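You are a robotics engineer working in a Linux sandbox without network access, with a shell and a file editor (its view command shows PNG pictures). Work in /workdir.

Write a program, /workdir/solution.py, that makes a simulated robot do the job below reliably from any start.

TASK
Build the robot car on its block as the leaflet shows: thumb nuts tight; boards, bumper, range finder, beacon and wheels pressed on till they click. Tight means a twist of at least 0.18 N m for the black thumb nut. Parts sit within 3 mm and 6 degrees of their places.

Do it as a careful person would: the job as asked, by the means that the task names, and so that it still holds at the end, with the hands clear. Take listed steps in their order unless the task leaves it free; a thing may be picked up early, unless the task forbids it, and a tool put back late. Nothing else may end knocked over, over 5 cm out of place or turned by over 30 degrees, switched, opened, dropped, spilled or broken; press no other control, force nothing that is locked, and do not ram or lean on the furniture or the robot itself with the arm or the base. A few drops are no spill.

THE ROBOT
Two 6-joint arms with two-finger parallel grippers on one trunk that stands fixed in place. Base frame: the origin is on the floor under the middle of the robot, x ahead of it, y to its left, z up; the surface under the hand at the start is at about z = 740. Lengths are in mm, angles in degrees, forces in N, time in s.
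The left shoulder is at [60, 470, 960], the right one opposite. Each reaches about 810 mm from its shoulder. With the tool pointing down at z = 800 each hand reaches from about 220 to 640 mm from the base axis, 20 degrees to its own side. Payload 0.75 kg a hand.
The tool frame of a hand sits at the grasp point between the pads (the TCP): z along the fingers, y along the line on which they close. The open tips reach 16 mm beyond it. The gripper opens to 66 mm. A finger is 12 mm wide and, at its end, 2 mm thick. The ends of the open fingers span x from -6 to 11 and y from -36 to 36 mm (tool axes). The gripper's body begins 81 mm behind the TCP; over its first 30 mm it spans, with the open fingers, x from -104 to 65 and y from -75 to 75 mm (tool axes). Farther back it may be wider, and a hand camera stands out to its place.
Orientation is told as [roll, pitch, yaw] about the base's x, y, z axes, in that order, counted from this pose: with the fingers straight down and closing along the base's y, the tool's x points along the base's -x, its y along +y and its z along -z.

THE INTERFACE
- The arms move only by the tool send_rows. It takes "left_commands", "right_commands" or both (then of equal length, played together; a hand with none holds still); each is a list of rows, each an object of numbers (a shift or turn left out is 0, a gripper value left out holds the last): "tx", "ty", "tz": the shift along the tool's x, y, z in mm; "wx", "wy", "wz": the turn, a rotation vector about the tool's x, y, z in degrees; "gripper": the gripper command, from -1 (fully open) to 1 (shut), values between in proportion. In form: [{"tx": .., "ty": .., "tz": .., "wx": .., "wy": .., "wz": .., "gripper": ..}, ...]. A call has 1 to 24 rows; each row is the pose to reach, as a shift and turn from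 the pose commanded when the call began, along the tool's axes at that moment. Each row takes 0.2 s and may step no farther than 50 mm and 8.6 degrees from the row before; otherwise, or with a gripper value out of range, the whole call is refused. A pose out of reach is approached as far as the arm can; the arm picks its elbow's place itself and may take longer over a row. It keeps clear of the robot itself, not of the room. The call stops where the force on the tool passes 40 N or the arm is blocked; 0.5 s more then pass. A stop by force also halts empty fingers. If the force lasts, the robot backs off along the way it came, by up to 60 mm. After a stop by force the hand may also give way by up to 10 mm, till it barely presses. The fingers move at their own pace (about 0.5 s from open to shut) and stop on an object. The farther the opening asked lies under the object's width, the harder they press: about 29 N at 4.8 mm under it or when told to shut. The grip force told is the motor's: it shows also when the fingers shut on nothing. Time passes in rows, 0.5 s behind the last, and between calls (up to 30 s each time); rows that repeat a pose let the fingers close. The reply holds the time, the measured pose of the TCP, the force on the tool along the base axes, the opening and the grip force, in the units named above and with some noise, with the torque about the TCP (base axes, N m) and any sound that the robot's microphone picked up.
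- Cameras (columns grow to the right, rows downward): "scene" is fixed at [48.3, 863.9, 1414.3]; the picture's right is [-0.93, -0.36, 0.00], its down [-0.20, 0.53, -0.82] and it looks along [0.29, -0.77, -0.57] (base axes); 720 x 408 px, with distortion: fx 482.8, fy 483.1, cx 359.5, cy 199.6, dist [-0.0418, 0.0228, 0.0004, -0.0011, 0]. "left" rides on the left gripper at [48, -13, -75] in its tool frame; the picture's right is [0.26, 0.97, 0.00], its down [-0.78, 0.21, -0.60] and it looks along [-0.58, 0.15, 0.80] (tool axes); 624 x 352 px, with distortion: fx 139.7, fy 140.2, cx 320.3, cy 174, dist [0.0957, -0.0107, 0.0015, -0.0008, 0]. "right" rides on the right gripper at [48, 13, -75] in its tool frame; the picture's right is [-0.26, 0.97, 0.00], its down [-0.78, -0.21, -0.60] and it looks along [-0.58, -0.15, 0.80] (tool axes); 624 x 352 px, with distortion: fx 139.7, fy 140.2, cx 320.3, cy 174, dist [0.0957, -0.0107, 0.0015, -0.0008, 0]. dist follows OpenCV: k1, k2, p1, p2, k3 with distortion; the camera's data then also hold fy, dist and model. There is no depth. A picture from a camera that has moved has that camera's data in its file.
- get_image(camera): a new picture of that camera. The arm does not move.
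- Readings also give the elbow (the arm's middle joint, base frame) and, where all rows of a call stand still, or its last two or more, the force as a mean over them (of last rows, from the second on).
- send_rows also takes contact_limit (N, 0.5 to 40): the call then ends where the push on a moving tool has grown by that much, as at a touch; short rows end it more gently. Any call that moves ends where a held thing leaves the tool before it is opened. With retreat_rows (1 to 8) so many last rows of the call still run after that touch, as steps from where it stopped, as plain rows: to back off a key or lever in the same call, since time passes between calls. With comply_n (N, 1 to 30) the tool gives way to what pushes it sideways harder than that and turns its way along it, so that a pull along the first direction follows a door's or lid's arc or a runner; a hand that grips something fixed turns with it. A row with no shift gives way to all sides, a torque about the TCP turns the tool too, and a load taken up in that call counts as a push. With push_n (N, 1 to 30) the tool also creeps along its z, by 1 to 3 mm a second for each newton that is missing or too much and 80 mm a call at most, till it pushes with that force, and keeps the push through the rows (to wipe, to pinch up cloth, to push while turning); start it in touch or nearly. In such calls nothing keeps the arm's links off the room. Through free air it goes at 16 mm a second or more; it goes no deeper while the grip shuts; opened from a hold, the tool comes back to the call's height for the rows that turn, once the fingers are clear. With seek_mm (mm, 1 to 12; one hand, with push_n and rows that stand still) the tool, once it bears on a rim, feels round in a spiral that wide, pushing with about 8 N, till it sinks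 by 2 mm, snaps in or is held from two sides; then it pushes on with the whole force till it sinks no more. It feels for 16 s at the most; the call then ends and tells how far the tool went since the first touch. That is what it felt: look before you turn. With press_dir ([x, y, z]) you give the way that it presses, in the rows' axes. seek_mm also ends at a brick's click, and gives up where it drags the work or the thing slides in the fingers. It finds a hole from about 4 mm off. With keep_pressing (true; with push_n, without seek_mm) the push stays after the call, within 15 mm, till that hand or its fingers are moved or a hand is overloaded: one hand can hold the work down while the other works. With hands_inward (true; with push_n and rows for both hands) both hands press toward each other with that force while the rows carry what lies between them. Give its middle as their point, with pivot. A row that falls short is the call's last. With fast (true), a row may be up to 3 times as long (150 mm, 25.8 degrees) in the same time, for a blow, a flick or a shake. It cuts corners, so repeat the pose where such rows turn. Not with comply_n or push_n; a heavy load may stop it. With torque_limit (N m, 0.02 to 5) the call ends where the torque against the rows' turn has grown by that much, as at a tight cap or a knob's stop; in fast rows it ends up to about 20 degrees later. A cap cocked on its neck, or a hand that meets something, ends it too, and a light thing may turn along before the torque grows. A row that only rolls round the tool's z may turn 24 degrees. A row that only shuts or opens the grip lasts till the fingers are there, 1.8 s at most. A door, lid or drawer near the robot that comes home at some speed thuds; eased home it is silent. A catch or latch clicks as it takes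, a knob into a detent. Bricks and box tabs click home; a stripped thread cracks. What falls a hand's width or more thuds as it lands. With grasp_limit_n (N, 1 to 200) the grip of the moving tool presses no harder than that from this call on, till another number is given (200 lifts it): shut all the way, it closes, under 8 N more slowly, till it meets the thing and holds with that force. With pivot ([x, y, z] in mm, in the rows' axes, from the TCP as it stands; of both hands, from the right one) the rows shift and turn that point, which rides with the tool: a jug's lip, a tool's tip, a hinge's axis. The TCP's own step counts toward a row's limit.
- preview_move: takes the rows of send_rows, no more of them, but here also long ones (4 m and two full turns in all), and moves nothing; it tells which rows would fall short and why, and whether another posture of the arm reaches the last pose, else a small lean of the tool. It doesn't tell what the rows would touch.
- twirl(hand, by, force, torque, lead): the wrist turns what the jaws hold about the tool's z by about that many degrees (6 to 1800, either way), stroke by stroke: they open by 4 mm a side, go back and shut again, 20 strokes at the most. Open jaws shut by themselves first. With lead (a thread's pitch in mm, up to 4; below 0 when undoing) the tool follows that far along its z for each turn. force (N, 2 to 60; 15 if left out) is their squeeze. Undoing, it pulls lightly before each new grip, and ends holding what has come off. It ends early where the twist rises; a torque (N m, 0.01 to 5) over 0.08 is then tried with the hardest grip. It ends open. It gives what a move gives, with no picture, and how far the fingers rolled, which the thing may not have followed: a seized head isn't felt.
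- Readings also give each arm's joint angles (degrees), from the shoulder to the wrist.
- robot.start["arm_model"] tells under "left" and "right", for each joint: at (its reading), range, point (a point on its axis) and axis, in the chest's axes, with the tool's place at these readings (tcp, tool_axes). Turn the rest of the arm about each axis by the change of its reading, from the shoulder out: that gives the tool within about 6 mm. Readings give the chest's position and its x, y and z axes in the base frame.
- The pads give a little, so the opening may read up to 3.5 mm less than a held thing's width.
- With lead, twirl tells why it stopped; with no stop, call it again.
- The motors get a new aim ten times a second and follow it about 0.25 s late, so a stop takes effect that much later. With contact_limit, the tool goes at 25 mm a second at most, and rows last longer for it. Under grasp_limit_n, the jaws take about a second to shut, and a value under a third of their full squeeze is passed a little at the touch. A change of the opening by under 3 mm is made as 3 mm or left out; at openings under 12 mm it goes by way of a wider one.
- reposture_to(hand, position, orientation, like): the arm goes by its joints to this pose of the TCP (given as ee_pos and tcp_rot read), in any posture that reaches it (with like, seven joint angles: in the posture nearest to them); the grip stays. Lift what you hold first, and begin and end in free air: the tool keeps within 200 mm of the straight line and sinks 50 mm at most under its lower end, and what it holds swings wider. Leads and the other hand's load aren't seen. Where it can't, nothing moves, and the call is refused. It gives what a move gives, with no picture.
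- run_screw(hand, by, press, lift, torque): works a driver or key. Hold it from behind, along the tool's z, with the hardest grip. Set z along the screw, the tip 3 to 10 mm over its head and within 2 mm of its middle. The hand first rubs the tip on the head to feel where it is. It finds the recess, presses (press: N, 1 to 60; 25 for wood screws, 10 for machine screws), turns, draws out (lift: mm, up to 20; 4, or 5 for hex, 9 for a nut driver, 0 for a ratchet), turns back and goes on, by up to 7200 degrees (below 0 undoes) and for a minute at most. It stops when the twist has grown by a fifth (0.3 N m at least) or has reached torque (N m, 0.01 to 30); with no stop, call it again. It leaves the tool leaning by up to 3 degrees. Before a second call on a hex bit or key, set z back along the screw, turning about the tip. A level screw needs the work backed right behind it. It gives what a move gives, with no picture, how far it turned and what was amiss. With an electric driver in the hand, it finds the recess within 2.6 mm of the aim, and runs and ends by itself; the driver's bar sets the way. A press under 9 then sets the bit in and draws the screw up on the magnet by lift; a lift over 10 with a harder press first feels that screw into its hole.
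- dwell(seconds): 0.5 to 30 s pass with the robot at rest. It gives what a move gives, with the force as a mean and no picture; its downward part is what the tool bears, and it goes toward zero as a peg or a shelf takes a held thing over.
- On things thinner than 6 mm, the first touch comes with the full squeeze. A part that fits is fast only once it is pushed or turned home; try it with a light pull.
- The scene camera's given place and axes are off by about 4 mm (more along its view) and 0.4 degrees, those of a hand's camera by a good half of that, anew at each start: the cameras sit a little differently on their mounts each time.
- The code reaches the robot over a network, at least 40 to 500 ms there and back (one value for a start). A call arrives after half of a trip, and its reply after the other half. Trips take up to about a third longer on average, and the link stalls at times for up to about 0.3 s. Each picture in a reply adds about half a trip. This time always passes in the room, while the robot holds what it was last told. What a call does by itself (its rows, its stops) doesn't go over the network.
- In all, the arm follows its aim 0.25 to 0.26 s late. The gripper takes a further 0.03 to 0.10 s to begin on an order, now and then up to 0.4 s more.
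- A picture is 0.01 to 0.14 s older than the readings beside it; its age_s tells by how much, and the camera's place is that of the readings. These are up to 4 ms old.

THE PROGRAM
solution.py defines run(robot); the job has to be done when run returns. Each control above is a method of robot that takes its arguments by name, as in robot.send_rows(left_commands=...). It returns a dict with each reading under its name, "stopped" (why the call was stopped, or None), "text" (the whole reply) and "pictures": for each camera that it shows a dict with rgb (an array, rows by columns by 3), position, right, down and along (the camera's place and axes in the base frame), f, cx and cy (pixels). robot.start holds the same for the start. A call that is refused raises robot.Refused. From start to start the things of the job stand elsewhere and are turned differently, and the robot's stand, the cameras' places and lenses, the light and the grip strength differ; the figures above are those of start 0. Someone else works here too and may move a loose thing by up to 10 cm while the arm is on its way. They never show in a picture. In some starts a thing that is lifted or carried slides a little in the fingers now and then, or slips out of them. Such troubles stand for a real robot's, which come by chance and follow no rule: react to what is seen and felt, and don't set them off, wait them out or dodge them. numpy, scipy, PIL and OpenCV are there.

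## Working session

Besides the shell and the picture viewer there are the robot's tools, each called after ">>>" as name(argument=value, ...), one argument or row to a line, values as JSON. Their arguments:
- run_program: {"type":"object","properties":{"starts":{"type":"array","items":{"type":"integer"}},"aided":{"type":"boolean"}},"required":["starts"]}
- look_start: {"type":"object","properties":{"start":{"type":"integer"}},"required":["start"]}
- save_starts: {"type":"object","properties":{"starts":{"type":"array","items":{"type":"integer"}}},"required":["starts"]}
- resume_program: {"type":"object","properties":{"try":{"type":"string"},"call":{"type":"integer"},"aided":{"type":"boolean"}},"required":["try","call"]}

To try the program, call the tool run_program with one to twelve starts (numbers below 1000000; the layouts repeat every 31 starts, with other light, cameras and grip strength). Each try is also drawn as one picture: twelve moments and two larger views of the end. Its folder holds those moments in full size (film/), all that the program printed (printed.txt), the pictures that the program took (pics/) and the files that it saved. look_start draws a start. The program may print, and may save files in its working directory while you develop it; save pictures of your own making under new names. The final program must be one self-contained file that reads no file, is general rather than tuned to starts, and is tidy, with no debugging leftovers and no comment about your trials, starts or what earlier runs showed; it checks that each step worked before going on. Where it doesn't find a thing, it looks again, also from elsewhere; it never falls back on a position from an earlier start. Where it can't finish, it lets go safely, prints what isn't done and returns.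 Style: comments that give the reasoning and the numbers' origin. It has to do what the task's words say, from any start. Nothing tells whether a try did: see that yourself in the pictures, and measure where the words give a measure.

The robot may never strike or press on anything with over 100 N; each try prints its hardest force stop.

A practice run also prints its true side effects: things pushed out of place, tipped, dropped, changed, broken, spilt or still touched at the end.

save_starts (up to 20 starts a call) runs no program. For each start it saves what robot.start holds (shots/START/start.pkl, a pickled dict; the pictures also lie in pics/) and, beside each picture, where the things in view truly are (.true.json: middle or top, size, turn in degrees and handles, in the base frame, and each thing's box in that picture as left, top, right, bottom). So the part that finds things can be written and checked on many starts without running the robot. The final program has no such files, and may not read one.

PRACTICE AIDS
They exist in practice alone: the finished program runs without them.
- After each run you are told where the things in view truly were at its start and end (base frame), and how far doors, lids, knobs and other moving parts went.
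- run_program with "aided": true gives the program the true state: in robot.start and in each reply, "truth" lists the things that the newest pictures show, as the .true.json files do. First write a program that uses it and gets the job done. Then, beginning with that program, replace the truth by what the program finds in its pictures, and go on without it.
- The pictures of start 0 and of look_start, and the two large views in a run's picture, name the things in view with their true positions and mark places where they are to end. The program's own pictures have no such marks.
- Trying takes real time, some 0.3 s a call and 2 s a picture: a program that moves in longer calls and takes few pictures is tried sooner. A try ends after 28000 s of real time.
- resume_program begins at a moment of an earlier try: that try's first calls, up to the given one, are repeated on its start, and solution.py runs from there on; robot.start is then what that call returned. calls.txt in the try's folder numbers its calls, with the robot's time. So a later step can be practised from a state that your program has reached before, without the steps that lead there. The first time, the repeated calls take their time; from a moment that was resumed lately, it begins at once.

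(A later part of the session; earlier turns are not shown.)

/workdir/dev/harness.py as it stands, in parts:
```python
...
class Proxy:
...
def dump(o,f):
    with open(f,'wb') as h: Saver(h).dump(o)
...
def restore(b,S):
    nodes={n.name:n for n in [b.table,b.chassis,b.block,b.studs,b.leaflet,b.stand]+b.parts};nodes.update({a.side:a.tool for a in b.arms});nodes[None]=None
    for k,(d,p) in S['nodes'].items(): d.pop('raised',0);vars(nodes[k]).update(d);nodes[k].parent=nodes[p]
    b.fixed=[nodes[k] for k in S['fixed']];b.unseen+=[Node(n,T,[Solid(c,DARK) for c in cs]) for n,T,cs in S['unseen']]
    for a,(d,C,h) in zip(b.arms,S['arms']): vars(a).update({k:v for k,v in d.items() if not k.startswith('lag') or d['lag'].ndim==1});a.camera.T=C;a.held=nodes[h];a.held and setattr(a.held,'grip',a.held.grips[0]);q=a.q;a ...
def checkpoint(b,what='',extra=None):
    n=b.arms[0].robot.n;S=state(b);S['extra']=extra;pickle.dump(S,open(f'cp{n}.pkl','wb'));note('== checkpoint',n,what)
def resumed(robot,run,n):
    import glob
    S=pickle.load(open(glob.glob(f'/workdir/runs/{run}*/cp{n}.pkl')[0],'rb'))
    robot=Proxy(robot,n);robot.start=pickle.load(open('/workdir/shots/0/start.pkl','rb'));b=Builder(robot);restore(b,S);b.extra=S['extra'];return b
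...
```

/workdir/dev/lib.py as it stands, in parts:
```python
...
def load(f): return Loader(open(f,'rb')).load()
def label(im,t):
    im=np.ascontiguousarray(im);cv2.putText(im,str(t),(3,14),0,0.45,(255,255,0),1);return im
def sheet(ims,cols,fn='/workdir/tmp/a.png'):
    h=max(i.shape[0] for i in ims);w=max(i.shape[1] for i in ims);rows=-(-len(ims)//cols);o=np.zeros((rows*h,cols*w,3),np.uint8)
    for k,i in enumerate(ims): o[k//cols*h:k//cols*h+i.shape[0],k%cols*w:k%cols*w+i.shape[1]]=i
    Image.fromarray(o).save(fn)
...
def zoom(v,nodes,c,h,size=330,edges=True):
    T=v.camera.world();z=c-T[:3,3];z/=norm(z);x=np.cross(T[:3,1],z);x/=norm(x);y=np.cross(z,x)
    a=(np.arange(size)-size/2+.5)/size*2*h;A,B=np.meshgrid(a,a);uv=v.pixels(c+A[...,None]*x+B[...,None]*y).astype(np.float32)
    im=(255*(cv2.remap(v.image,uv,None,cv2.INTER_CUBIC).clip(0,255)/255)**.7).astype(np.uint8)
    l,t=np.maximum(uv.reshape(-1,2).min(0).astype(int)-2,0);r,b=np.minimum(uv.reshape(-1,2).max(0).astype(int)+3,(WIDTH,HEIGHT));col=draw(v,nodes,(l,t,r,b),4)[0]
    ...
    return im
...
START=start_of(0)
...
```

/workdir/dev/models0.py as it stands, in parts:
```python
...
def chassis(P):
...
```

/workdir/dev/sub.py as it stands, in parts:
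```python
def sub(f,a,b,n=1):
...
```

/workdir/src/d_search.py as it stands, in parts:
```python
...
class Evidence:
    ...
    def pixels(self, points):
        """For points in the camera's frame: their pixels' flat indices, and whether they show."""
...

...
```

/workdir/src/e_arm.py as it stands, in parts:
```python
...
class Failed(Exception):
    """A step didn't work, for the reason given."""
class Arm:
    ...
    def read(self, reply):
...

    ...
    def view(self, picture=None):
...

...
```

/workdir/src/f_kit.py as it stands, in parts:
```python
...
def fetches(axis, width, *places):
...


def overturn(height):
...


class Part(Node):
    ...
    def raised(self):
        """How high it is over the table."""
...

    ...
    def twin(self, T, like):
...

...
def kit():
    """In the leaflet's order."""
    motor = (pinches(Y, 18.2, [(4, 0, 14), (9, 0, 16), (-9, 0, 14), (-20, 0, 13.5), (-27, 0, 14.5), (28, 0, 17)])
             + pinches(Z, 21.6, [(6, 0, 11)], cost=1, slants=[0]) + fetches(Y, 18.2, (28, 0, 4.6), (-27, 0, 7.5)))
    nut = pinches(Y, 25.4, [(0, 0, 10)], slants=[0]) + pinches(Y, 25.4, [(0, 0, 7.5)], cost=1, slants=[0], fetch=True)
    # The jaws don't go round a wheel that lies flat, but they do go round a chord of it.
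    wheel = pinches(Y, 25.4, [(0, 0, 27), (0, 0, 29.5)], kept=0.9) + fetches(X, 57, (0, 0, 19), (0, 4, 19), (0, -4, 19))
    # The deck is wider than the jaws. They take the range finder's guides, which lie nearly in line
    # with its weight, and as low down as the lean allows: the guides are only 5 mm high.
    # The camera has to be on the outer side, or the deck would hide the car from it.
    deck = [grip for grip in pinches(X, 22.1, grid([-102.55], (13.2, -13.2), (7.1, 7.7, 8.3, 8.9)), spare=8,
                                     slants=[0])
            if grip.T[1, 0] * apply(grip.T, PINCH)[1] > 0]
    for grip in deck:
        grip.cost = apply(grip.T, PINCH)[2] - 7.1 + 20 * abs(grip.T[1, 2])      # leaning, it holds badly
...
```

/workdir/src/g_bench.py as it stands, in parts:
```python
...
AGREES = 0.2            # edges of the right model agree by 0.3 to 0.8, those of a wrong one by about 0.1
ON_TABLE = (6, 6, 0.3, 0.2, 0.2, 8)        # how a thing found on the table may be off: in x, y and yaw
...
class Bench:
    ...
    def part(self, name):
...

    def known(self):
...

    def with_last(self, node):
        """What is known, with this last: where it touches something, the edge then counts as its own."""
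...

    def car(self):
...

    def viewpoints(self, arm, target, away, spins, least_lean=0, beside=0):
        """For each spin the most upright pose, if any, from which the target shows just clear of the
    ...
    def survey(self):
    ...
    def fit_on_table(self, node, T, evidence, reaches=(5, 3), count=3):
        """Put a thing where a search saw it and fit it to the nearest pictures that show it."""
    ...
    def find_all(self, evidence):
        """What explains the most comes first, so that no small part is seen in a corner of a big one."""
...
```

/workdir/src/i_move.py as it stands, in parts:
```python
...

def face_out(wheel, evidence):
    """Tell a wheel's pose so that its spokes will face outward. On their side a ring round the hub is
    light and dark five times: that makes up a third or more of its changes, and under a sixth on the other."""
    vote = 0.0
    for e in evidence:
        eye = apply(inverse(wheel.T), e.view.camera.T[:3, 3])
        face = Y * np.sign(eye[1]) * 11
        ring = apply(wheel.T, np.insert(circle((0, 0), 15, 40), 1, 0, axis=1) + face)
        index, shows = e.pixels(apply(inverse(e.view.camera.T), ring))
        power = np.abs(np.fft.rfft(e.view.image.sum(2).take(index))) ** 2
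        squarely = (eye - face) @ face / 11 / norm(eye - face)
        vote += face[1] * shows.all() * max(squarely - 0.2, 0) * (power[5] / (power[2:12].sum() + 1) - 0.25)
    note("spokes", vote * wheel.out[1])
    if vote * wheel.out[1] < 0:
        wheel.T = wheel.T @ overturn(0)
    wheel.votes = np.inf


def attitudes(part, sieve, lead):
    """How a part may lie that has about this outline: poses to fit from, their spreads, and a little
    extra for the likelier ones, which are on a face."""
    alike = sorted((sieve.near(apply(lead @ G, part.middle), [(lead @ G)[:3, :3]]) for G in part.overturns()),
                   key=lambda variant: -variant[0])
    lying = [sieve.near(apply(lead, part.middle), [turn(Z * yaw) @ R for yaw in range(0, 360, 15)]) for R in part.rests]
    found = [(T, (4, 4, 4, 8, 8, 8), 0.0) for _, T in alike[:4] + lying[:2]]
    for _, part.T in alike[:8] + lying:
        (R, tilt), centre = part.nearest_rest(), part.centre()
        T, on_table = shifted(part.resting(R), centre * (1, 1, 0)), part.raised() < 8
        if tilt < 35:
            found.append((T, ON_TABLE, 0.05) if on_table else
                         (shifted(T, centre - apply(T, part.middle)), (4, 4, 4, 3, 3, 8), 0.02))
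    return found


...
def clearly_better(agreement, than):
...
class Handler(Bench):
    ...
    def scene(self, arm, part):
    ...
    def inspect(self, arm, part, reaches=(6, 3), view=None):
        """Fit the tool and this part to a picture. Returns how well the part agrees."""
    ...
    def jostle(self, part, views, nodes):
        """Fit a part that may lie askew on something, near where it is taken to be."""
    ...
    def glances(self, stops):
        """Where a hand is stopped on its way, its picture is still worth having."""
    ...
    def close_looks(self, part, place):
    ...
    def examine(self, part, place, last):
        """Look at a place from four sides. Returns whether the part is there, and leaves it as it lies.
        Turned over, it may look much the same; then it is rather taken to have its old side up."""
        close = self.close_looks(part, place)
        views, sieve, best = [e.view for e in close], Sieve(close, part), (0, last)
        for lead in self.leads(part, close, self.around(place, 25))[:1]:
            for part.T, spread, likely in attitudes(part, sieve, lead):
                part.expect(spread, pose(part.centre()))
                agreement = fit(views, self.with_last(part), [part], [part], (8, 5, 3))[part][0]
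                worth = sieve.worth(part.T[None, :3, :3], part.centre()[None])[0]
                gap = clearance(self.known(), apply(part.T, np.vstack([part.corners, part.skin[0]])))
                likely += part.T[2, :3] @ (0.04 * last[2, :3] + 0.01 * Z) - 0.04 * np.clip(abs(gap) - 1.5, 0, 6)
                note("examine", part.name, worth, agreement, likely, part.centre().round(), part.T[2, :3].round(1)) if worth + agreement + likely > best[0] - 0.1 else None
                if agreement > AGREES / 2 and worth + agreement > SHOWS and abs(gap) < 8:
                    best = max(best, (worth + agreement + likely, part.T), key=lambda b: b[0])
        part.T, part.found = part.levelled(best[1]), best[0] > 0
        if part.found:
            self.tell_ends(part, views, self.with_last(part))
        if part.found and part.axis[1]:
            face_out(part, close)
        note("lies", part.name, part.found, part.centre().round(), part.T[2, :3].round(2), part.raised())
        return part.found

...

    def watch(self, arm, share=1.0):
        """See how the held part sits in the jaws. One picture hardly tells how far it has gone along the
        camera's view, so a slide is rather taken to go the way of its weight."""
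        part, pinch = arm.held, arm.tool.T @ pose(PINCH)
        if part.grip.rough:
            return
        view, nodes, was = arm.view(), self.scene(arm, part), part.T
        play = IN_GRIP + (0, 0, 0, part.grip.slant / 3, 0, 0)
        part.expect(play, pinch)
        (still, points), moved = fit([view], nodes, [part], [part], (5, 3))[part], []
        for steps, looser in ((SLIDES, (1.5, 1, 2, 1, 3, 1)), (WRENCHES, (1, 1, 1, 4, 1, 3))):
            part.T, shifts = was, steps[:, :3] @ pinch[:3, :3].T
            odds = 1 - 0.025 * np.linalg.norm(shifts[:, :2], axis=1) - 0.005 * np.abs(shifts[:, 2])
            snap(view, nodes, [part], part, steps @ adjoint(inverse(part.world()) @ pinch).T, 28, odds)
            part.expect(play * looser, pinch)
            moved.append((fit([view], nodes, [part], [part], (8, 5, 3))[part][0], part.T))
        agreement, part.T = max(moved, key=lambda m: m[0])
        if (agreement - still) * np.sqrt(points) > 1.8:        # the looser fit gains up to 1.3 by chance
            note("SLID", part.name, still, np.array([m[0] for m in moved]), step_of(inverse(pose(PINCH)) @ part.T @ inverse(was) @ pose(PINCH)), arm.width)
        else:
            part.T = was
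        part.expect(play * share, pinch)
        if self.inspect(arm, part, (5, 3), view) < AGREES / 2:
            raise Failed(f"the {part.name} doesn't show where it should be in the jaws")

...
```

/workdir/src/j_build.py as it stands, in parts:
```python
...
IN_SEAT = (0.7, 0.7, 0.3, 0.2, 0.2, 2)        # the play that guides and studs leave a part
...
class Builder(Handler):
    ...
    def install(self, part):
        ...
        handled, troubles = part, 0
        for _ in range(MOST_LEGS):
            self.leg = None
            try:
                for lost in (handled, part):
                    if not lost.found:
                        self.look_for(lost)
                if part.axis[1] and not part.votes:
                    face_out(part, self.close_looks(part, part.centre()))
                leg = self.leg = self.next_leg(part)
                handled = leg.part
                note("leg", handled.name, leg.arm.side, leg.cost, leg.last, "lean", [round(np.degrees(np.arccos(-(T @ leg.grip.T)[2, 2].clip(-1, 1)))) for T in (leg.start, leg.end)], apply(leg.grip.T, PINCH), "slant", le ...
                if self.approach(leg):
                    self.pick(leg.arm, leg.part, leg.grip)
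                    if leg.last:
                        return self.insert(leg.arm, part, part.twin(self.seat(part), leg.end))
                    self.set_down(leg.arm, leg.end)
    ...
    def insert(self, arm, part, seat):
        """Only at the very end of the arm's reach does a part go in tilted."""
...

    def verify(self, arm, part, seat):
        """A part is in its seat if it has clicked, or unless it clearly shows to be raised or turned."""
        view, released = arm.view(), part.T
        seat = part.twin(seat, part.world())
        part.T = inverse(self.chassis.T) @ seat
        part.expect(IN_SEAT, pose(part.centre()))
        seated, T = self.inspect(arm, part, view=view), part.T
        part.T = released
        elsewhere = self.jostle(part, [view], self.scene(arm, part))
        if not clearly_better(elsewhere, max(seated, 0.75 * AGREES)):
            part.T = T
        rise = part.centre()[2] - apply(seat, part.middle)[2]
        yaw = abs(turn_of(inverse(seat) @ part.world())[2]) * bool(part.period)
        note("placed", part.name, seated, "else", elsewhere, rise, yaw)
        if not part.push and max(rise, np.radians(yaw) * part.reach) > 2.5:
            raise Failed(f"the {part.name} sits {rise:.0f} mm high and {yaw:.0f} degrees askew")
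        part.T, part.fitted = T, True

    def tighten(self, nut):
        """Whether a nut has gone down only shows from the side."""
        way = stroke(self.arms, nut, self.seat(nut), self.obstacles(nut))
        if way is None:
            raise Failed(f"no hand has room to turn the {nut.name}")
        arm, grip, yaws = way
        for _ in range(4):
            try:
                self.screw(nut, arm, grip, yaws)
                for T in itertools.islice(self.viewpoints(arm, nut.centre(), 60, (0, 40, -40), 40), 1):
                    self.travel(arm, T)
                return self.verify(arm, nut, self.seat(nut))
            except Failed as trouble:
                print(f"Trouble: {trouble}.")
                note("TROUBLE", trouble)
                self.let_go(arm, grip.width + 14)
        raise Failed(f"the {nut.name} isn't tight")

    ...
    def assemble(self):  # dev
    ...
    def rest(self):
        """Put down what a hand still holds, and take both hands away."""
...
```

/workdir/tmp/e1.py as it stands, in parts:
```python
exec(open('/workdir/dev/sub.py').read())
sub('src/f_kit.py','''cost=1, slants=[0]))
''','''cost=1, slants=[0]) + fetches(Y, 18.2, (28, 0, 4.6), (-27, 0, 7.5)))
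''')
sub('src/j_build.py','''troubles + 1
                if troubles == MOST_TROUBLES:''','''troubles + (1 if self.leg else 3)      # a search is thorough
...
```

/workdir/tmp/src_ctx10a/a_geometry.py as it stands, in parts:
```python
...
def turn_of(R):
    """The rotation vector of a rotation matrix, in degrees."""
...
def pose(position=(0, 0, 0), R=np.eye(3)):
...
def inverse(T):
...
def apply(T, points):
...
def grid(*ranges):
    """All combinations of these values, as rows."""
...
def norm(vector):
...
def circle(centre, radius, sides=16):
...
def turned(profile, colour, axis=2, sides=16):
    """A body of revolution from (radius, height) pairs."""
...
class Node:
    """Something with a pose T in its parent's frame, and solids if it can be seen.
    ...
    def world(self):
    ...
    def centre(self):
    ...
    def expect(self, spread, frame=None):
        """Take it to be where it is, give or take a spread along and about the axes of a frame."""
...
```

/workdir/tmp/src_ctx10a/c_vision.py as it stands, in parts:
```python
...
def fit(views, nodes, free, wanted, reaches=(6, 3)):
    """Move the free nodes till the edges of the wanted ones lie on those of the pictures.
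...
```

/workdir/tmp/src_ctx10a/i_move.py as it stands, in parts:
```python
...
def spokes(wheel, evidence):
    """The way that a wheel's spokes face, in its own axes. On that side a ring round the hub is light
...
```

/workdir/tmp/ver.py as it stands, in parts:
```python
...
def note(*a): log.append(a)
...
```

```bash
cd /workdir && python - <<'E'
import sys,re;sys.path.insert(0,'dev')
from sub import sub
sub('src/f_kit.py','fetches(X, 57, (0, 0, 19), (0, 4, 19), (0, -4, 19))','fetches(X, 61.5, *grid([0], (0, 4, -4), [15]))')
sub('src/f_kit.py',"    # The jaws don't go round a wheel that lies flat, but they do go round a chord of it.\n",
"    # A wheel that lies flat is as wide as the jaws. They take a chord that leaves 2 mm a side; from a\n    # shorter one it would be squeezed out.\n")
s=open('src/i_move.py').read()
a=s.index('def face_out(');b=s.index('def attitudes(')
s=s[:a]+'''def spokes(wheel, e):
    """Above 0 if a picture speaks for spokes on a wheel's +y side. On their side a ring round the hub is light
    and dark five times: that makes up a third or more of its changes, and under a sixth on the other side."""
    side = np.sign(apply(inverse(wheel.T), e.view.camera.T[:3, 3])[1])
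    ring = apply(wheel.T, np.insert(circle((0, 0), 15, 40), 1, 11 * side, axis=1))
    index, shows = e.pixels(apply(inverse(e.view.camera.T), ring))
    power = np.abs(np.fft.rfft(e.view.image.sum(2).take(index))) ** 2
    return side * shows.all() * (power[5] / (power[2:12].sum() + 1) - 0.25)


'''+s[b:]
open('src/i_move.py','w').write(s)
sub('src/i_move.py','''        if part.found and part.axis[1]:
            face_out(part, close)
''','')
sub('src/i_move.py','''    def watch(self, arm, share=1.0):''','''    def face_out(self, wheel):
        """Look squarely at the sides of a wheel, and tell its pose so that its spokes will face outward."""
        def squareness(stop):
            eye = apply(inverse(wheel.T) @ stop[1], stop[0].camera.T[:3, 3])
            return eye[1] / norm(eye) - 0.002 * np.sign(eye[1]) * norm(eye)

        vote, stops = 0.0, sorted(((arm, T) for arm in self.arms for beside in (0, 100) for T in self.viewpoints(
            arm, wheel.centre(), 25, range(0, 360, 30), beside=beside)), key=squareness)
        for e in self.glances([stop for stop, side in zip(stops[:1] + stops[-1:], (-1, 1)) if side * squareness(stop) > 0.15]):
            self.fit_on_table(wheel, wheel.T, [e]) if wheel.raised() < 3 else None
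            vote += spokes(wheel, e) * wheel.out[1]
            note("spokes", spokes(wheel, e) * wheel.out[1], apply(inverse(wheel.T), e.view.camera.T[:3, 3]).round())
            pickle.dump((e.view.image.astype(np.float16), e.view.camera.T, wheel.T), open(f"face{self.arms[0].robot.n}.pkl", "wb"))  # dev
        if vote < -0.1:
            wheel.T = wheel.T @ overturn(0)
        wheel.votes = np.inf

    def watch(self, arm, share=1.0):''')
sub('src/j_build.py','face_out(part, self.close_looks(part, part.centre()))','self.face_out(part)')
E
cat > tmp/faces.py <<'E'
def run(robot):
    b=Builder(Proxy(robot));b.find_all(b.survey());checkpoint(b,'found')
    for n in ('left wheel','right wheel'):
        t=time.time();b.face_out(b.part(n));note(n,time.time()-t)
    b.rest()
E
sed -n '/^class Evidence/,/^def /p' src/d_search.py | head -60; sed -n '/^def showing/,/^def /p' src/d_search.py | head -20; python dev/build.py tmp/faces.py
```

```text
class Evidence:
    """A view whose camera stays where it was, and how badly known things explain each pixel."""

    def __init__(self, view, known, hand):
        hidden = draw(view, hand, fine=1)[1] > 0
        self.view = copy.copy(view)
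        self.view.camera = Node("camera", view.camera.world())
        self.view.usable = view.usable & (cv2.dilate(hidden.astype(np.uint8), np.ones((9, 9))) == 0)
        colour, nearness = draw(self.view, known, fine=1)[:2]
        bare = self.view.usable & np.all(colour == TABLE, 2) & (nearness > 1 / 300)
        if bare.sum() > 5000:                                  # the exposure differs between pictures
            self.view.image = view.image * np.float32(TABLE / np.median(view.image[bare], 0))
        self.tones = tones(cv2.GaussianBlur(self.view.image, (0, 0), 0.7))
        self.unexplained, self.nearness = np.zeros((2, HEIGHT, WIDTH), np.float32)
        self.explain(known)

    def explain(self, known, window=(0, 0, WIDTH, HEIGHT)):
        left, top, right, bottom = window
        if right > left and bottom > top:
            colour, nearness = draw(self.view, known, window, 1)[:2]
            there = np.s_[top:bottom, left:right]
            self.unexplained[there] = unlike(self.tones[there], tones(soften(colour, 1, self.view.blur)))
            self.nearness[there] = np.where(self.view.usable[there], nearness, 1)

    def pixels(self, points):
        """For points in the camera's frame: their pixels' flat indices, and whether they show."""
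        depth = np.maximum(points[..., 2], 1)
        u = (points[..., 0] / depth * FOCAL + (CENTRE[0] + 0.5)).clip(0, WIDTH - 1).astype(np.int32)
        v = (points[..., 1] / depth * FOCAL + (CENTRE[1] + 0.5)).clip(0, HEIGHT - 1).astype(np.int32)
        index = v * WIDTH + u
        return index, (self.nearness.take(index) * (depth - 8) < 1) & (depth > 20)

    def gains(self, palette):
        """How much better each of these colours would explain each pixel, as one row."""
        return np.concatenate([(self.unexplained - np.minimum(unlike(self.tones, tone), ANY_COLOUR)).ravel()
                               for tone in tones(np.float32(0.88 * palette))])


def showing(node, evidence):
def showing(node, evidence):
    """The views that show a thing's middle, the nearest first."""
    views = [e.view for e in evidence if e.pixels(apply(inverse(e.view.camera.T), node.centre()))[1]]
    return sorted(views, key=lambda view: norm(view.camera.T[:3, 3] - node.centre()))


def oddness(evidence, points):
2586 lines
```

>>> run_program(
  starts=[11,13,6],
)

```text
start 11: the program ran to its end; ended at 179 s after 63 calls; force stops 0; side effects: none; picture: runs/054_start11/film.png
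truly, at the start (base frame, mm): drive motor middle [631.0, 76.0, 751.0], turned 174.0 degrees; drive motor middle [568.0, -180.0, 751.0], turned 5.0 degrees; motor clamp middle [275.0, 123.0, 749.0], turned -54.0 degrees; cell pack middle [626.0, 305.0, 755.0], turned -75.0 degrees; short spacer middle [568.0, 44.0, 746.0], turned 168.0 degrees; long spacer middle [365.0, -171.0, 760.0], turned -41.0 degrees; car deck middle [528.0, -452.0, 771.0], turned -78.0 degrees; purple battery middle [690.0, 174.0, 763.0], turned -121.0 degrees; kit wheel middle [616.0, 145.0, 773.0], turned 121.0 degrees; kit wheel middle [597.0, -243.0, 773.0], turned 81.0 degrees; driver board middle [262.0, 22.0, 755.0], turned -79.0 degrees; bumper middle [488.0, 180.0, 750.0], turned -34.0 degrees; black thumb nut middle [334.0, 23.0, 747.0], turned 4.0 degrees; black thumb nut middle [469.0, -210.0, 747.0], turned 6.0 degrees; kit breadboard middle [391.0, 107.0, 745.0], turned 109.0 degrees; controller board middle [496.0, -289.0, 750.0], turned 60.0 degrees
truly, at the end (base frame, mm): drive motor middle [569.0, 87.0, 751.0], turned 171.0 degrees; drive motor middle [568.0, -180.0, 751.0], turned 5.0 degrees; motor clamp middle [275.0, 123.0, 749.0], turned -54.0 degrees; cell pack middle [626.0, 305.0, 755.0], turned -75.0 degrees; short spacer middle [568.0, 44.0, 746.0], turned 168.0 degrees; long spacer middle [365.0, -171.0, 760.0], turned -41.0 degrees; car deck middle [528.0, -452.0, 771.0], turned -78.0 degrees; purple battery middle [690.0, 174.0, 763.0], turned -121.0 degrees; kit wheel middle [616.0, 145.0, 773.0], turned 121.0 degrees; kit wheel middle [597.0, -243.0, 773.0], turned 81.0 degrees; driver board middle [262.0, 22.0, 755.0], turned -79.0 degrees; bumper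 middle [488.0, 180.0, 750.0], turned -34.0 degrees; black thumb nut middle [334.0, 23.0, 747.0], turned 4.0 degrees; black thumb nut middle [469.0, -210.0, 747.0], turned 6.0 degrees; kit breadboard middle [391.0, 107.0, 745.0], turned 109.0 degrees; range finder middle [399.0, -271.0, 749.0], turned 156.0 degrees

start 13: the program ran to its end; ended at 183 s after 66 calls; force stops 0; side effects: none; picture: runs/054_start13/film.png
truly, at the start (base frame, mm): drive motor middle [513.0, 59.0, 751.0], turned 178.0 degrees; drive motor middle [578.0, -150.0, 751.0], turned -15.0 degrees; motor clamp middle [292.0, 198.0, 749.0], turned 126.0 degrees; cell pack middle [619.0, 240.0, 755.0], turned 126.0 degrees; short spacer middle [504.0, 277.0, 746.0], turned -1.0 degrees; long spacer middle [587.0, 35.0, 760.0], turned 55.0 degrees; car deck middle [598.0, -390.0, 771.0], turned -101.0 degrees; purple battery middle [405.0, 78.0, 763.0], turned -66.0 degrees; kit wheel middle [540.0, 153.0, 773.0], turned 95.0 degrees; kit wheel middle [598.0, -254.0, 773.0], turned 85.0 degrees; driver board middle [441.0, 254.0, 755.0], turned 82.0 degrees; bumper middle [332.0, 285.0, 750.0], turned 0.0 degrees; black thumb nut middle [281.0, -228.0, 747.0], turned 39.0 degrees; black thumb nut middle [286.0, -339.0, 747.0], turned -162.0 degrees; kit breadboard middle [446.0, -187.0, 745.0], turned 53.0 degrees; controller board middle [283.0, -141.0, 750.0], turned 135.0 degrees
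truly, at the end (base frame, mm): drive motor middle [513.0, 59.0, 751.0], turned 178.0 degrees; drive motor middle [578.0, -150.0, 751.0], turned -15.0 degrees; motor clamp middle [292.0, 198.0, 749.0], turned 126.0 degrees; cell pack middle [619.0, 240.0, 755.0], turned 126.0 degrees; short spacer middle [504.0, 277.0, 746.0], turned -1.0 degrees; long spacer middle [587.0, 35.0, 760.0], turned 55.0 degrees; car deck middle [598.0, -390.0, 771.0], turned -101.0 degrees; purple battery middle [405.0, 78.0, 763.0], turned -66.0 degrees; kit wheel middle [540.0, 153.0, 773.0], turned 95.0 degrees; kit wheel middle [598.0, -254.0, 773.0], turned 85.0 degrees; driver board middle [441.0, 254.0, 755.0], turned 82.0 degrees; bumper middle [332.0, 285.0, 750.0], turned 0.0 degrees; black thumb nut middle [281.0, -228.0, 747.0], turned 39.0 degrees; black thumb nut middle [286.0, -339.0, 747.0], turned -162.0 degrees; kit breadboard middle [446.0, -187.0, 745.0], turned 53.0 degrees; controller board middle [283.0, -141.0, 750.0], turned 135.0 degrees

start 6: the program ran to its end; ended at 179 s after 64 calls; force stops 0; side effects: none; picture: runs/054_start6/film.png
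truly, at the start (base frame, mm): drive motor middle [662.0, 201.0, 751.0], turned -172.0 degrees; drive motor middle [607.0, -59.0, 751.0], turned -3.0 degrees; motor clamp middle [504.0, 213.0, 749.0], turned -55.0 degrees; cell pack middle [517.0, 330.0, 755.0], turned 46.0 degrees; short spacer middle [515.0, -46.0, 746.0], turned -110.0 degrees; long spacer middle [378.0, 178.0, 760.0], turned 81.0 degrees; car deck middle [512.0, -326.0, 771.0], turned -90.0 degrees; purple battery middle [571.0, 187.0, 763.0], turned -92.0 degrees; kit wheel middle [615.0, 270.0, 773.0], turned 101.0 degrees; kit wheel middle [703.0, -163.0, 773.0], turned 93.0 degrees; driver board middle [570.0, 402.0, 755.0], turned 93.0 degrees; bumper middle [653.0, 139.0, 750.0], turned 6.0 degrees; black thumb nut middle [416.0, -60.0, 747.0], turned 28.0 degrees; black thumb nut middle [427.0, 258.0, 747.0], turned -111.0 degrees; kit breadboard middle [353.0, 82.0, 745.0], turned -45.0 degrees; controller board middle [509.0, -150.0, 750.0], turned -152.0 degrees
truly, at the end (base frame, mm): drive motor middle [662.0, 201.0, 751.0], turned -172.0 degrees; drive motor middle [607.0, -59.0, 751.0], turned -3.0 degrees; motor clamp middle [504.0, 213.0, 749.0], turned -55.0 degrees; cell pack middle [517.0, 330.0, 755.0], turned 46.0 degrees; short spacer middle [515.0, -46.0, 746.0], turned -110.0 degrees; long spacer middle [378.0, 178.0, 760.0], turned 81.0 degrees; car deck middle [512.0, -326.0, 771.0], turned -90.0 degrees; purple battery middle [571.0, 187.0, 763.0], turned -92.0 degrees; kit wheel middle [615.0, 270.0, 773.0], turned 101.0 degrees; kit wheel middle [703.0, -163.0, 773.0], turned 93.0 degrees; driver board middle [570.0, 402.0, 755.0], turned 93.0 degrees;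 bumper middle [653.0, 139.0, 750.0], turned 6.0 degrees; black thumb nut middle [416.0, -60.0, 747.0], turned 28.0 degrees; black thumb nut middle [427.0, 258.0, 747.0], turned -111.0 degrees; kit breadboard middle [353.0, 82.0, 745.0], turned -45.0 degrees; controller board middle [509.0, -150.0, 750.0], turned -152.0 degrees
```

```bash
cd /workdir && for d in runs/054*; do sed -n '/checkpoint/,$p' $d/notes.txt | cut -c1-100; done; python - <<'E'
exec(open('dev/lib.py').read())
b=Builder(START);a=b.arms[0];p=b.part('left wheel');ims=[]
for f in sorted(glob.glob('runs/054*/face*.pkl')):
    im,C,T=pickle.load(open(f,'rb'));v=a.view(START.start['pictures']['right']);v.image=im.astype(np.float32);v.camera=Node('c',C);p.T=T
    ims.append(label(zoom(v,[p],p.centre(),50,200,True),f[14:]))
sheet(ims,6)
E
```

```text
== checkpoint 47 found
glance left 0.44 [-0.06  0.07  0.08 -0.11  0.02  0.07]
glance left 0.48 [ 0.18  0.06 -0.01  0.03 -0.03 -0.02]
spokes -0.00 [-132.    9.   74.]
spokes 0.54 [ 20. 110.  98.]
left wheel 9.04
glance right 0.50 [ 0.37  0.17  0.33 -0.05 -0.09  0.02]
glance right 0.41 [-0.04  0.1   0.41  0.17  0.03 -0.06]
spokes 0.61 [  17. -108.   99.]
spokes 0.23 [-47.  92. 110.]
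right wheel 7.54
== checkpoint 47 found
glance right 0.00 [0. 0. 0. 0. 0. 0.]
glance left 0.41 [ 0.18  0.6  -0.37  0.04  0.03  0.02]
spokes 0.19 [ -86. -103.   88.]
spokes 0.43 [ 34. 105. 106.]
left wheel 11.16
glance right 0.49 [ 0.39 -0.19 -0.   -0.04 -0.01  0.02]
glance right 0.37 [ 0.02  0.16  0.3   0.16  0.06 -0.06]
spokes 0.53 [   9. -112.  103.]
spokes 0.25 [-41.  94. 107.]
right wheel 7.49
== checkpoint 47 found
glance left 0.47 [ 0.36 -0.29  0.17 -0.21  0.06  0.06]
glance left 0.00 [ 0.2  -0.03  0.33  0.09 -0.02 -0.01]
spokes 0.21 [-46. -93. 113.]
spokes 0.59 [ 45. 105. 102.]
left wheel 9.48
glance right 0.00 [-0.03 -0.11  0.02 -0.01 -0.13  0.02]
glance right 0.50 [ 0.29 -0.11 -0.05 -0.06 -0.01  0.02]
spokes 0.34 [  -0. -117.   93.]
spokes -0.00 [-141.   -2.   98.]
right wheel 7.48
```

View /workdir/tmp/a.png

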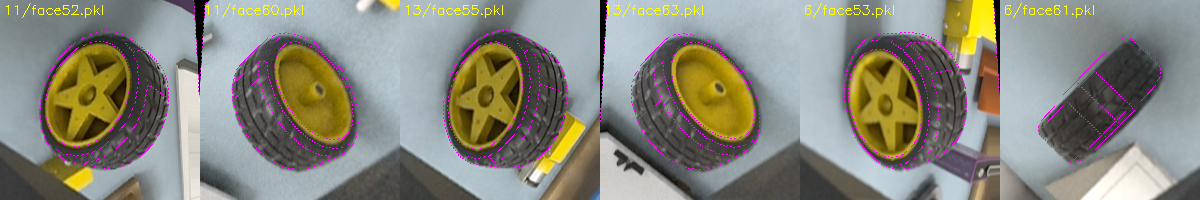

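```bash
cd /workdir && python - <<'E'
import sys,re;sys.path.insert(0,'dev')
from sub import sub
sub('src/i_move.py','''        def squareness(stop):
            eye = apply(inverse(wheel.T) @ stop[1], stop[0].camera.T[:3, 3])
            return eye[1] / norm(eye) - 0.002 * np.sign(eye[1]) * norm(eye)

        vote, stops = 0.0, sorted(((arm, T) for arm in self.arms for beside in (0, 100) for T in self.viewpoints(
            arm, wheel.centre(), 25, range(0, 360, 30), beside=beside)), key=squareness)
        for e in self.glances([stop for stop, side in zip(stops[:1] + stops[-1:], (-1, 1)) if side * squareness(stop) > 0.15]):
            self.fit_on_table(wheel, wheel.T, [e]) if wheel.raised() < 3 else None
            vote += spokes(wheel, e) * wheel.out[1]
            note("spokes", spokes(wheel, e) * wheel.out[1], apply(inverse(wheel.T), e.view.camera.T[:3, 3]).round())
            pickle.dump((e.view.image.astype(np.float16), e.view.camera.T, wheel.T), open(f"face{self.arms[0].robot.n}.pkl", "wb"))  # dev
        if vote < -0.1:
            wheel.T = wheel.T @ overturn(0)
''','''        def size(stop):
            """How large its +y side shows: 1 if squarely from 100 mm."""
            eye = apply(inverse(wheel.T) @ stop[1], stop[0].camera.T[:3, 3])
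            return 100 * eye[1] / (eye @ eye)

        stops = sorted(((arm, T) for arm in self.arms for beside in (0, 100) for T in
                        self.viewpoints(arm, wheel.centre(), 25, range(0, 360, 30), beside=beside)), key=size)
        evidence = self.glances([stop for stop in stops[:1] + stops[-1:] if abs(size(stop)) > 0.2])
        wheel.expect(ON_TABLE, pose(wheel.centre()))
        fit([e.view for e in evidence], self.with_last(wheel), [wheel], [wheel], (5, 3))
        note("spokes", np.array([spokes(wheel, e) * wheel.out[1] for e in evidence]))
        if sum(spokes(wheel, e) for e in evidence) * wheel.out[1] < -0.1:      # as a rule it stands the right way round
            wheel.T = wheel.T @ overturn(0)
''')
E
sed -n '/^def fit/,/^def snap/p' src/c_vision.py; sed -n '/^class Node/,$p' src/a_geometry.py
```

```text
def fit(views, nodes, free, wanted, reaches=(6, 3)):
    """Move the free nodes till the edges of the wanted ones lie on those of the pictures.

    The free nodes are left with their new covariance. Returns for each wanted node how well its
    edge points were found where they belong (0 to 1) and how many there are.
    """
    prior = np.linalg.inv(block_diag(*(node.covariance for node in free)))
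    for reach in reaches:
        sets = [e for e in (Edges(view, nodes, wanted, reach) for view in views) if e.count]
        jacobians = [e.jacobian(free) for e in sets]
        offset = np.concatenate([step_of(inverse(node.expected) @ node.T) for node in free])
        move = np.zeros(len(prior))
        for width in np.geomspace(reach * 0.7, max(reach * 0.15, 0.6), 7):
            H, g = prior.copy(), -prior @ offset
            for edges, J in zip(sets, jacobians):
                shift, weight = edges.targets(J @ move, width)
                weight = weight / EDGE_NOISE ** 2
                H += J.T @ (J * weight[:, None])
                g += J.T @ (weight * shift)
            move = np.linalg.solve(H, g)
        for i, node in enumerate(free):
            node.T = node.T @ step(move[6 * i:6 * i + 6])
    covariance = np.linalg.inv(H)
    for i, node in enumerate(free):
        node.covariance = covariance[6 * i:6 * i + 6, 6 * i:6 * i + 6]
    agreement = {}
    for node in wanted:
        found, strength = np.hstack([np.array([e.targets(J @ move, 1.5)[1], e.strength])[:, e.of(node)]
                                     for e, J in zip(sets, jacobians)] + [np.zeros((2, 0))])
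        agreement[node] = (found @ strength / (strength.sum() + 1e-9), len(found))
    return agreement


def snap(view, nodes, wanted, node, steps, reach, odds=1.0):
class Node:
    """Something with a pose T in its parent's frame, and solids if it can be seen.

    expected and covariance (of a six-step along its own axes) are what is known of T before a
    picture is fitted.
    """

    def __init__(self, name, T, solids=(), parent=None):
        self.name, self.T, self.solids, self.parent = name, T.copy(), list(solids), parent
        self.expected, self.covariance = T.copy(), np.eye(6)
        self.corners = np.vstack([s.corners for s in self.solids] or [np.zeros(3)])
        self.low, self.high = self.corners.min(0), self.corners.max(0)
        self.middle = (self.low + self.high) / 2
        self.radius = np.linalg.norm(self.corners - self.middle, axis=1).max()

    def world(self):
        return self.T if self.parent is None else self.parent.world() @ self.T

    def centre(self):
        return apply(self.world(), self.middle)

    def chain(self):
        return [self] + ([] if self.parent is None else self.parent.chain())

    def expect(self, spread, frame=None):
        """Take it to be where it is, give or take a spread along and about the axes of a frame."""
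        A = np.eye(6) if frame is None else adjoint(inverse(self.world()) @ frame)
        self.expected, self.covariance = self.T.copy(), A @ np.diag(np.square(spread)) @ A.T
        return self

    def attach(self, parent):
        """Hang this on another parent (None: the room) without moving it."""
        T = self.world()
        self.T, self.parent = (T if parent is None else inverse(parent.world()) @ T), parent
```

```bash
cd /workdir && cat > tmp/t10.py <<'E'
exec(open('dev/lib.py').read())
b=Builder(START)
def test(f):
    S=pickle.load(open(f,'rb'));restore(b,S);a=[x for x in b.arms if x.side==S['side']][0]
    v=a.view(START.start['pictures'][a.side]);v.image=S['image'].astype(np.float32)
    nodes=b.known()+a.fingers
    a.tool.expect((2,2,2,.4,.4,.4));T0=a.tool.T.copy()
    s=fit([v],nodes,[a.tool],b.car(),(6,3))
    a.tool.T=T0;a.tool.expect((2,2,2,.4,.4,.4));b.block.expect((2,3,2,2,1,1.5))
    m=fit([v],nodes,[a.tool,b.block],b.car(),(10,6,4,3))
    tot=lambda A:sum(x*n for x,n in A.values())/max(1,sum(n for x,n in A.values()))
    off=apply(b.block.T,np.array([(-110,0,0),(110,0,0)]))-[(-110,0,0),(110,0,0)]
    return S['part'],tot(s),tot(m),s[b.block],m[b.block][0],s[b.chassis],m[b.chassis][0],off
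for run,lo,hi in (('052_start15',200,270),):
    for f in sorted(glob.glob(f'runs/{run}/st*.pkl'),key=lambda f:int(f.split('/st')[-1][:-4])):
        n=int(f.split('/st')[-1][:-4])
        if lo<=n<=hi:
            r=test(f);print(n,r[0][:6],f'{r[1]:.2f}>{r[2]:.2f} block {r[3][0]:.2f}/{r[3][1]}>{r[4]:.2f} ch {r[5][0]:.2f}/{r[5][1]}>{r[6]:.2f}',r[7].round(1).tolist())
E
python tmp/t10.py
```

```text
201 bumper 0.00>0.00 block 0.00/0>0.00 ch 0.00/0>0.00 [[0.0, 0.0, 0.0], [0.0, 0.0, 0.0]]
208 bumper 0.00>0.00 block 0.00/0>0.00 ch 0.00/0>0.00 [[0.0, 0.0, 0.0], [0.0, 0.0, 0.0]]
210 bumper 0.50>0.50 block 0.00/0>0.00 ch 0.47/352>0.47 [[0.0, 0.0, 0.0], [0.0, 0.0, 0.0]]
212 bumper 0.49>0.48 block 0.00/0>0.00 ch 0.44/358>0.44 [[0.0, 0.0, 0.0], [0.0, 0.0, 0.0]]
222 bumper 0.53>0.53 block 0.00/0>0.00 ch 0.48/340>0.49 [[0.0, 0.0, 0.0], [0.0, 0.0, 0.0]]
224 driver 0.40>0.42 block 0.46/89>0.54 ch 0.29/86>0.30 [[0.2, 1.7, 0.1], [0.2, -1.2, -1.9]]
226 driver 0.40>0.47 block 0.46/100>0.58 ch 0.29/82>0.30 [[-0.2, 1.6, -0.8], [-0.2, -0.3, -2.2]]
230 driver 0.37>0.42 block 0.45/82>0.54 ch 0.26/49>0.26 [[-0.3, 1.0, -1.0], [-0.3, -0.4, -1.6]]
233 driver 0.26>0.26 block 0.60/2>0.35 ch 0.19/342>0.19 [[0.0, -0.1, 0.0], [0.0, -0.0, 0.0]]
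235 driver 0.27>0.27 block 0.58/3>0.26 ch 0.20/345>0.20 [[0.2, -1.2, 0.0], [0.2, -0.0, 0.0]]
243 driver 0.33>0.33 block 0.13/5>0.19 ch 0.31/372>0.31 [[-0.0, -0.6, -0.0], [-0.0, -0.1, -0.0]]
246 long s 0.30>0.33 block 0.44/265>0.31 ch 0.18/188>0.24 [[-1.9, 0.7, -2.8], [-1.9, -0.2, -0.2]]
248 long s 0.30>0.33 block 0.39/232>0.40 ch 0.15/122>0.27 [[-3.0, -0.7, -0.5], [-3.0, -1.2, -1.6]]
255 long s 0.28>0.29 block 0.37/221>0.33 ch 0.15/117>0.22 [[-2.4, -0.3, -1.7], [-2.4, -0.8, -1.4]]
257 long s 0.46>0.46 block 0.00/0>0.00 ch 0.50/228>0.49 [[0.0, 0.0, 0.0], [0.0, 0.0, 0.0]]
259 long s 0.41>0.42 block 0.00/45>0.00 ch 0.45/235>0.44 [[0.0, -0.1, -0.0], [0.0, -0.0, 0.0]]
265 long s 0.40>0.43 block 0.07/186>0.19 ch 0.39/174>0.33 [[-2.6, 3.3, -2.8], [-2.8, -4.7, 0.2]]
```

```bash
cd /workdir && python - <<'E'
s=open('src/j_build.py').read()
a=s.index('    def verify(');b=s.index('    def tighten(')
s=s[:a]+'''    def verify(self, arm, part, seat):
        """A part is in its seat if it has clicked, or unless it clearly shows to be raised or turned.
        One picture can mislead along its view, so a doubt is settled from round about."""
        def misfit(views, nodes):
            part.T = home
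            part.expect(IN_SEAT, pose(part.centre()))
            seated = fit(views, nodes, [part], [part])[part][0]
            part.T = released
            elsewhere = self.jostle(part, views, nodes)
            shift = part.centre() - apply(seat, part.middle)
            yaw = np.radians(turn_of(inverse(seat) @ part.world())[2]) * bool(part.period)
            note("placed", part.name, seated, "else", elsewhere, shift, np.degrees(yaw))
            return clearly_better(elsewhere, max(seated, 0.75 * AGREES)) * max(shift[2], abs(yaw) * part.reach)

        view, released, seat = arm.view(), part.T, part.twin(seat, part.world())
        part.T = inverse(self.chassis.T) @ seat
        part.expect(IN_SEAT, pose(part.centre()))
        self.inspect(arm, part, view=view)
        home = part.T
        if not part.push and misfit([view], self.scene(arm, part)) > 2.5:
            if (off := misfit([e.view for e in self.close_looks(part, part.centre())], self.with_last(part))) > 2.5:
                raise Failed(f"the {part.name} sits {off:.0f} mm high or askew")
        part.T, part.fitted = home, True

'''+s[b:]
open('src/j_build.py','w').write(s)
E
grep -h "^placed" runs/053*/notes.txt runs/052_start13/notes.txt runs/049*/notes.txt | awk '{n=NF; printf "%s %s|%s|%s; ", $2, $(n-4), $(n-2), $(n-1)} END{print ""}' | fold -w 220
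cat > tmp/res.py <<'E'
def run(robot):
    import traceback
    b=resumed(robot,'052_start15',243)
    try: b.assemble();note('DONE')
    except Exception as e: note('FAILED',e,'' if isinstance(e,Failed) else traceback.format_exc())
    b.rest()
E
python dev/build.py tmp/res.py
```

```text
left 0.36|0.41|0.05; right 0.51|0.48|0.03; cell 0.59|0.65|0.16; motor 0.44|0.43|0.06; bumper 0.61|0.56|-0.08; driver 0.44|0.34|-0.07; long 0.08|0.16|-0.00; short 0.53|0.55|-0.03; deck 0.68|0.69|-0.36; front 0.73|0.83|-0.
03; front 0.72|0.74|-0.04; rear 0.77|0.81|-0.10; rear 0.64|0.64|-0.11; controller 0.53|0.57|-0.25; breadboard 0.59|0.63|-0.02; battery 0.62|0.69|-0.01; beacon 0.35|0.48|-0.02; range 0.35|0.35|-0.00; left 0.63|0.64|-0.02;
 right 0.70|0.70|0.01; left 0.52|0.51|0.02; right 0.47|0.47|0.03; cell 0.53|0.53|0.02; motor 0.27|0.28|-0.14; bumper 0.63|0.65|-0.04; driver 0.25|0.27|-0.01; long 0.33|0.35|0.00; short 0.47|0.24|-0.02; deck 0.73|0.73|-0.
21; front 0.85|0.89|-0.07; front 0.71|0.74|-0.00; rear 0.68|0.68|-0.05; rear 0.66|0.64|-0.01; controller 0.56|0.60|-0.22; breadboard 0.67|0.68|0.08; battery 0.66|0.66|0.02; beacon 0.71|0.71|0.06; range 0.55|0.58|0.00; le
ft 0.75|0.71|-0.01; right 0.68|0.72|0.08; left 0.49|0.52|-0.02; right 0.39|0.36|0.03; cell 0.50|0.49|0.00; motor 0.32|0.29|-0.03; bumper 0.58|0.58|-0.02; driver 0.27|0.28|0.00; long 0.30|0.37|-0.02; short 0.43|0.49|-0.06
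; deck 0.75|0.75|-0.07; front 0.82|0.88|-0.05; front 0.77|0.74|0.01; rear 0.76|0.79|-0.02; rear 0.65|0.64|-0.04; controller 0.46|0.55|-0.10; breadboard 0.63|0.71|0.02; battery 0.61|0.73|-0.08; beacon 0.43|0.50|0.13; rang
e 0.54|0.58|0.02; left 0.66|0.63|0.03; right 0.56|0.56|0.10; left 0.39|0.45|0.09; right 0.44|0.42|0.04; cell 0.60|0.65|0.10; motor 0.41|0.16|-0.22; bumper 0.43|0.42|-0.02; driver 0.44|0.43|-0.05; long 0.40|0.38|-0.02; sh
ort 0.49|0.48|0.01; deck 0.71|0.72|-0.29; front 0.85|0.84|-0.08; front 0.73|0.76|0.03; rear 0.53|0.56|-0.00; rear 0.65|0.62|-0.09; controller 0.61|0.64|-0.28; breadboard 0.58|0.63|0.04; battery 0.50|0.71|-0.32; beacon 0.
53|0.59|0.15; range 0.58|0.61|-0.09; left 0.64|0.63|0.09; right 0.69|0.68|0.01; left 0.37|0.36|0.04; right 0.48|0.48|0.11; cell 0.58|0.64|0.12; motor 0.42|0.22|-0.11; bumper 0.49|0.49|-0.03; driver 0.27|0.27|-0.01; long 
0.39|0.36|-0.09; short 0.63|0.48|0.02; deck 0.74|0.74|-0.36; front 0.63|0.74|-0.05; front 0.52|0.55|-0.04; rear 0.58|0.64|0.01; rear 0.66|0.62|-0.12; controller 0.59|0.60|-0.08; breadboard 0.57|0.64|0.04; battery 0.62|0.
65|0.01; beacon 0.66|0.68|0.11; range 0.35|0.33|0.03; left 0.65|0.65|0.05; right 0.79|0.75|0.04; left 0.40|0.42|0.00; right 0.48|0.49|-0.01; cell 0.59|0.68|0.14; motor 0.41|0.43|0.04; bumper 0.61|0.63|-0.03; driver 0.41|
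0.42|-0.06; left 0.42|0.40|0.06; right 0.51|0.45|0.08; cell 0.47|0.47|0.05; motor 0.24|0.23|-0.07; bumper 0.45|0.47|0.03; driver 0.31|0.33|0.01; long 0.29|0.36|-0.03; short 0.50|0.58|-0.13; deck 0.67|0.67|-0.15; front 0.
74|0.81|-0.03; front 0.51|0.55|-0.03; rear 0.71|0.72|-0.07; rear 0.61|0.59|-0.08; controller 0.57|0.58|-0.06; breadboard 0.57|0.63|0.02; battery 0.49|0.59|-0.06; beacon 0.53|0.63|0.11; range 0.47|0.50|0.03; left 0.66|0.6
4|0.17; right 0.61|0.64|0.05; left 0.44|0.47|-0.02; right 0.30|0.30|0.06; cell 0.58|0.59|0.06; motor 0.44|0.44|-0.30; bumper 0.46|0.44|-0.06; driver 0.32|0.32|0.04; long 0.03|0.16|0.00; short 0.46|0.37|-0.01; deck 0.70|0
.71|-0.22; front 0.82|0.89|-0.10; front 0.71|0.73|-0.07; rear 0.66|0.71|-0.17; rear 0.66|0.62|-0.06; controller 0.59|0.61|-0.20; breadboard 0.64|0.62|-0.01; battery 0.55|0.68|0.09; beacon 0.64|0.59|0.13; range 0.55|0.57|
0.03; left 0.72|0.69|0.00; right 0.53|0.55|0.12; 
2593 lines
```

>>> resume_program(
  try="052_start15",
  call=243,
)

```text
start 15: the program ran to its end; ended at 1950 s after 629 calls; force stops 0; side effects: none; picture: runs/055_start15/film.png
truly, at the start (base frame, mm): drive motor middle [595.0, 194.0, 751.0], turned -157.0 degrees; drive motor middle [563.0, -42.0, 751.0], turned 2.0 degrees; motor clamp middle [673.0, 360.0, 749.0], turned -135.0 degrees; cell pack middle [297.0, 171.0, 755.0], turned 122.0 degrees; short spacer middle [490.0, 172.0, 746.0], turned 162.0 degrees; long spacer middle [334.0, -113.0, 760.0], turned -54.0 degrees; car deck middle [612.0, -328.0, 771.0], turned -120.0 degrees; purple battery middle [385.0, 135.0, 763.0], turned 164.0 degrees; kit wheel middle [499.0, 317.0, 773.0], turned 75.0 degrees; kit wheel middle [596.0, -154.0,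 773.0], turned 86.0 degrees; driver board middle [356.0, 341.0, 755.0], turned 53.0 degrees; bumper middle [471.0, 455.0, 750.0], turned -83.0 degrees; black thumb nut middle [337.0, -161.0, 747.0], turned 38.0 degrees; black thumb nut middle [337.0, -30.0, 747.0], turned 166.0 degrees; kit breadboard middle [428.0, -75.0, 745.0], turned -125.0 degrees; controller board middle [513.0, -176.0, 750.0], turned -92.0 degrees
truly, at the end (base frame, mm): drive motor middle [569.0, 96.0, 795.0], turned 15.0 degrees; drive motor middle [569.0, 5.0, 795.0], turned 173.0 degrees; motor clamp middle [586.0, 51.0, 809.0], turned 91.0 degrees; cell pack middle [517.0, 51.0, 799.0], turned -90.0 degrees; long spacer middle [436.0, 50.0, 804.0], turned -11.0 degrees; car deck middle [511.0, 51.0, 834.0], turned -90.0 degrees; purple battery middle [612.0, 51.0, 850.0], turned -90.0 degrees; kit wheel middle [591.0, 120.0, 795.0], turned 180.0 degrees; kit wheel middle [591.0, -19.0, 795.0], turned 1.0 degrees; driver board middle [471.0, 50.0, 799.0], turned -90.0 degrees; bumper middle [408.0, 50.0, 794.0], turned -91.0 degrees; black thumb nut middle [587.0, 50.0, 834.0], turned -49.0 degrees; black thumb nut middle [437.0, 50.0, 835.0], turned 159.0 degrees; kit breadboard middle [475.0, 50.0, 832.0], turned -90.0 degrees; controller board middle [538.0, 50.0, 837.0], turned -90.0 degrees; range finder middle [407.0, 50.0, 842.0], turned -89.0 degrees
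```

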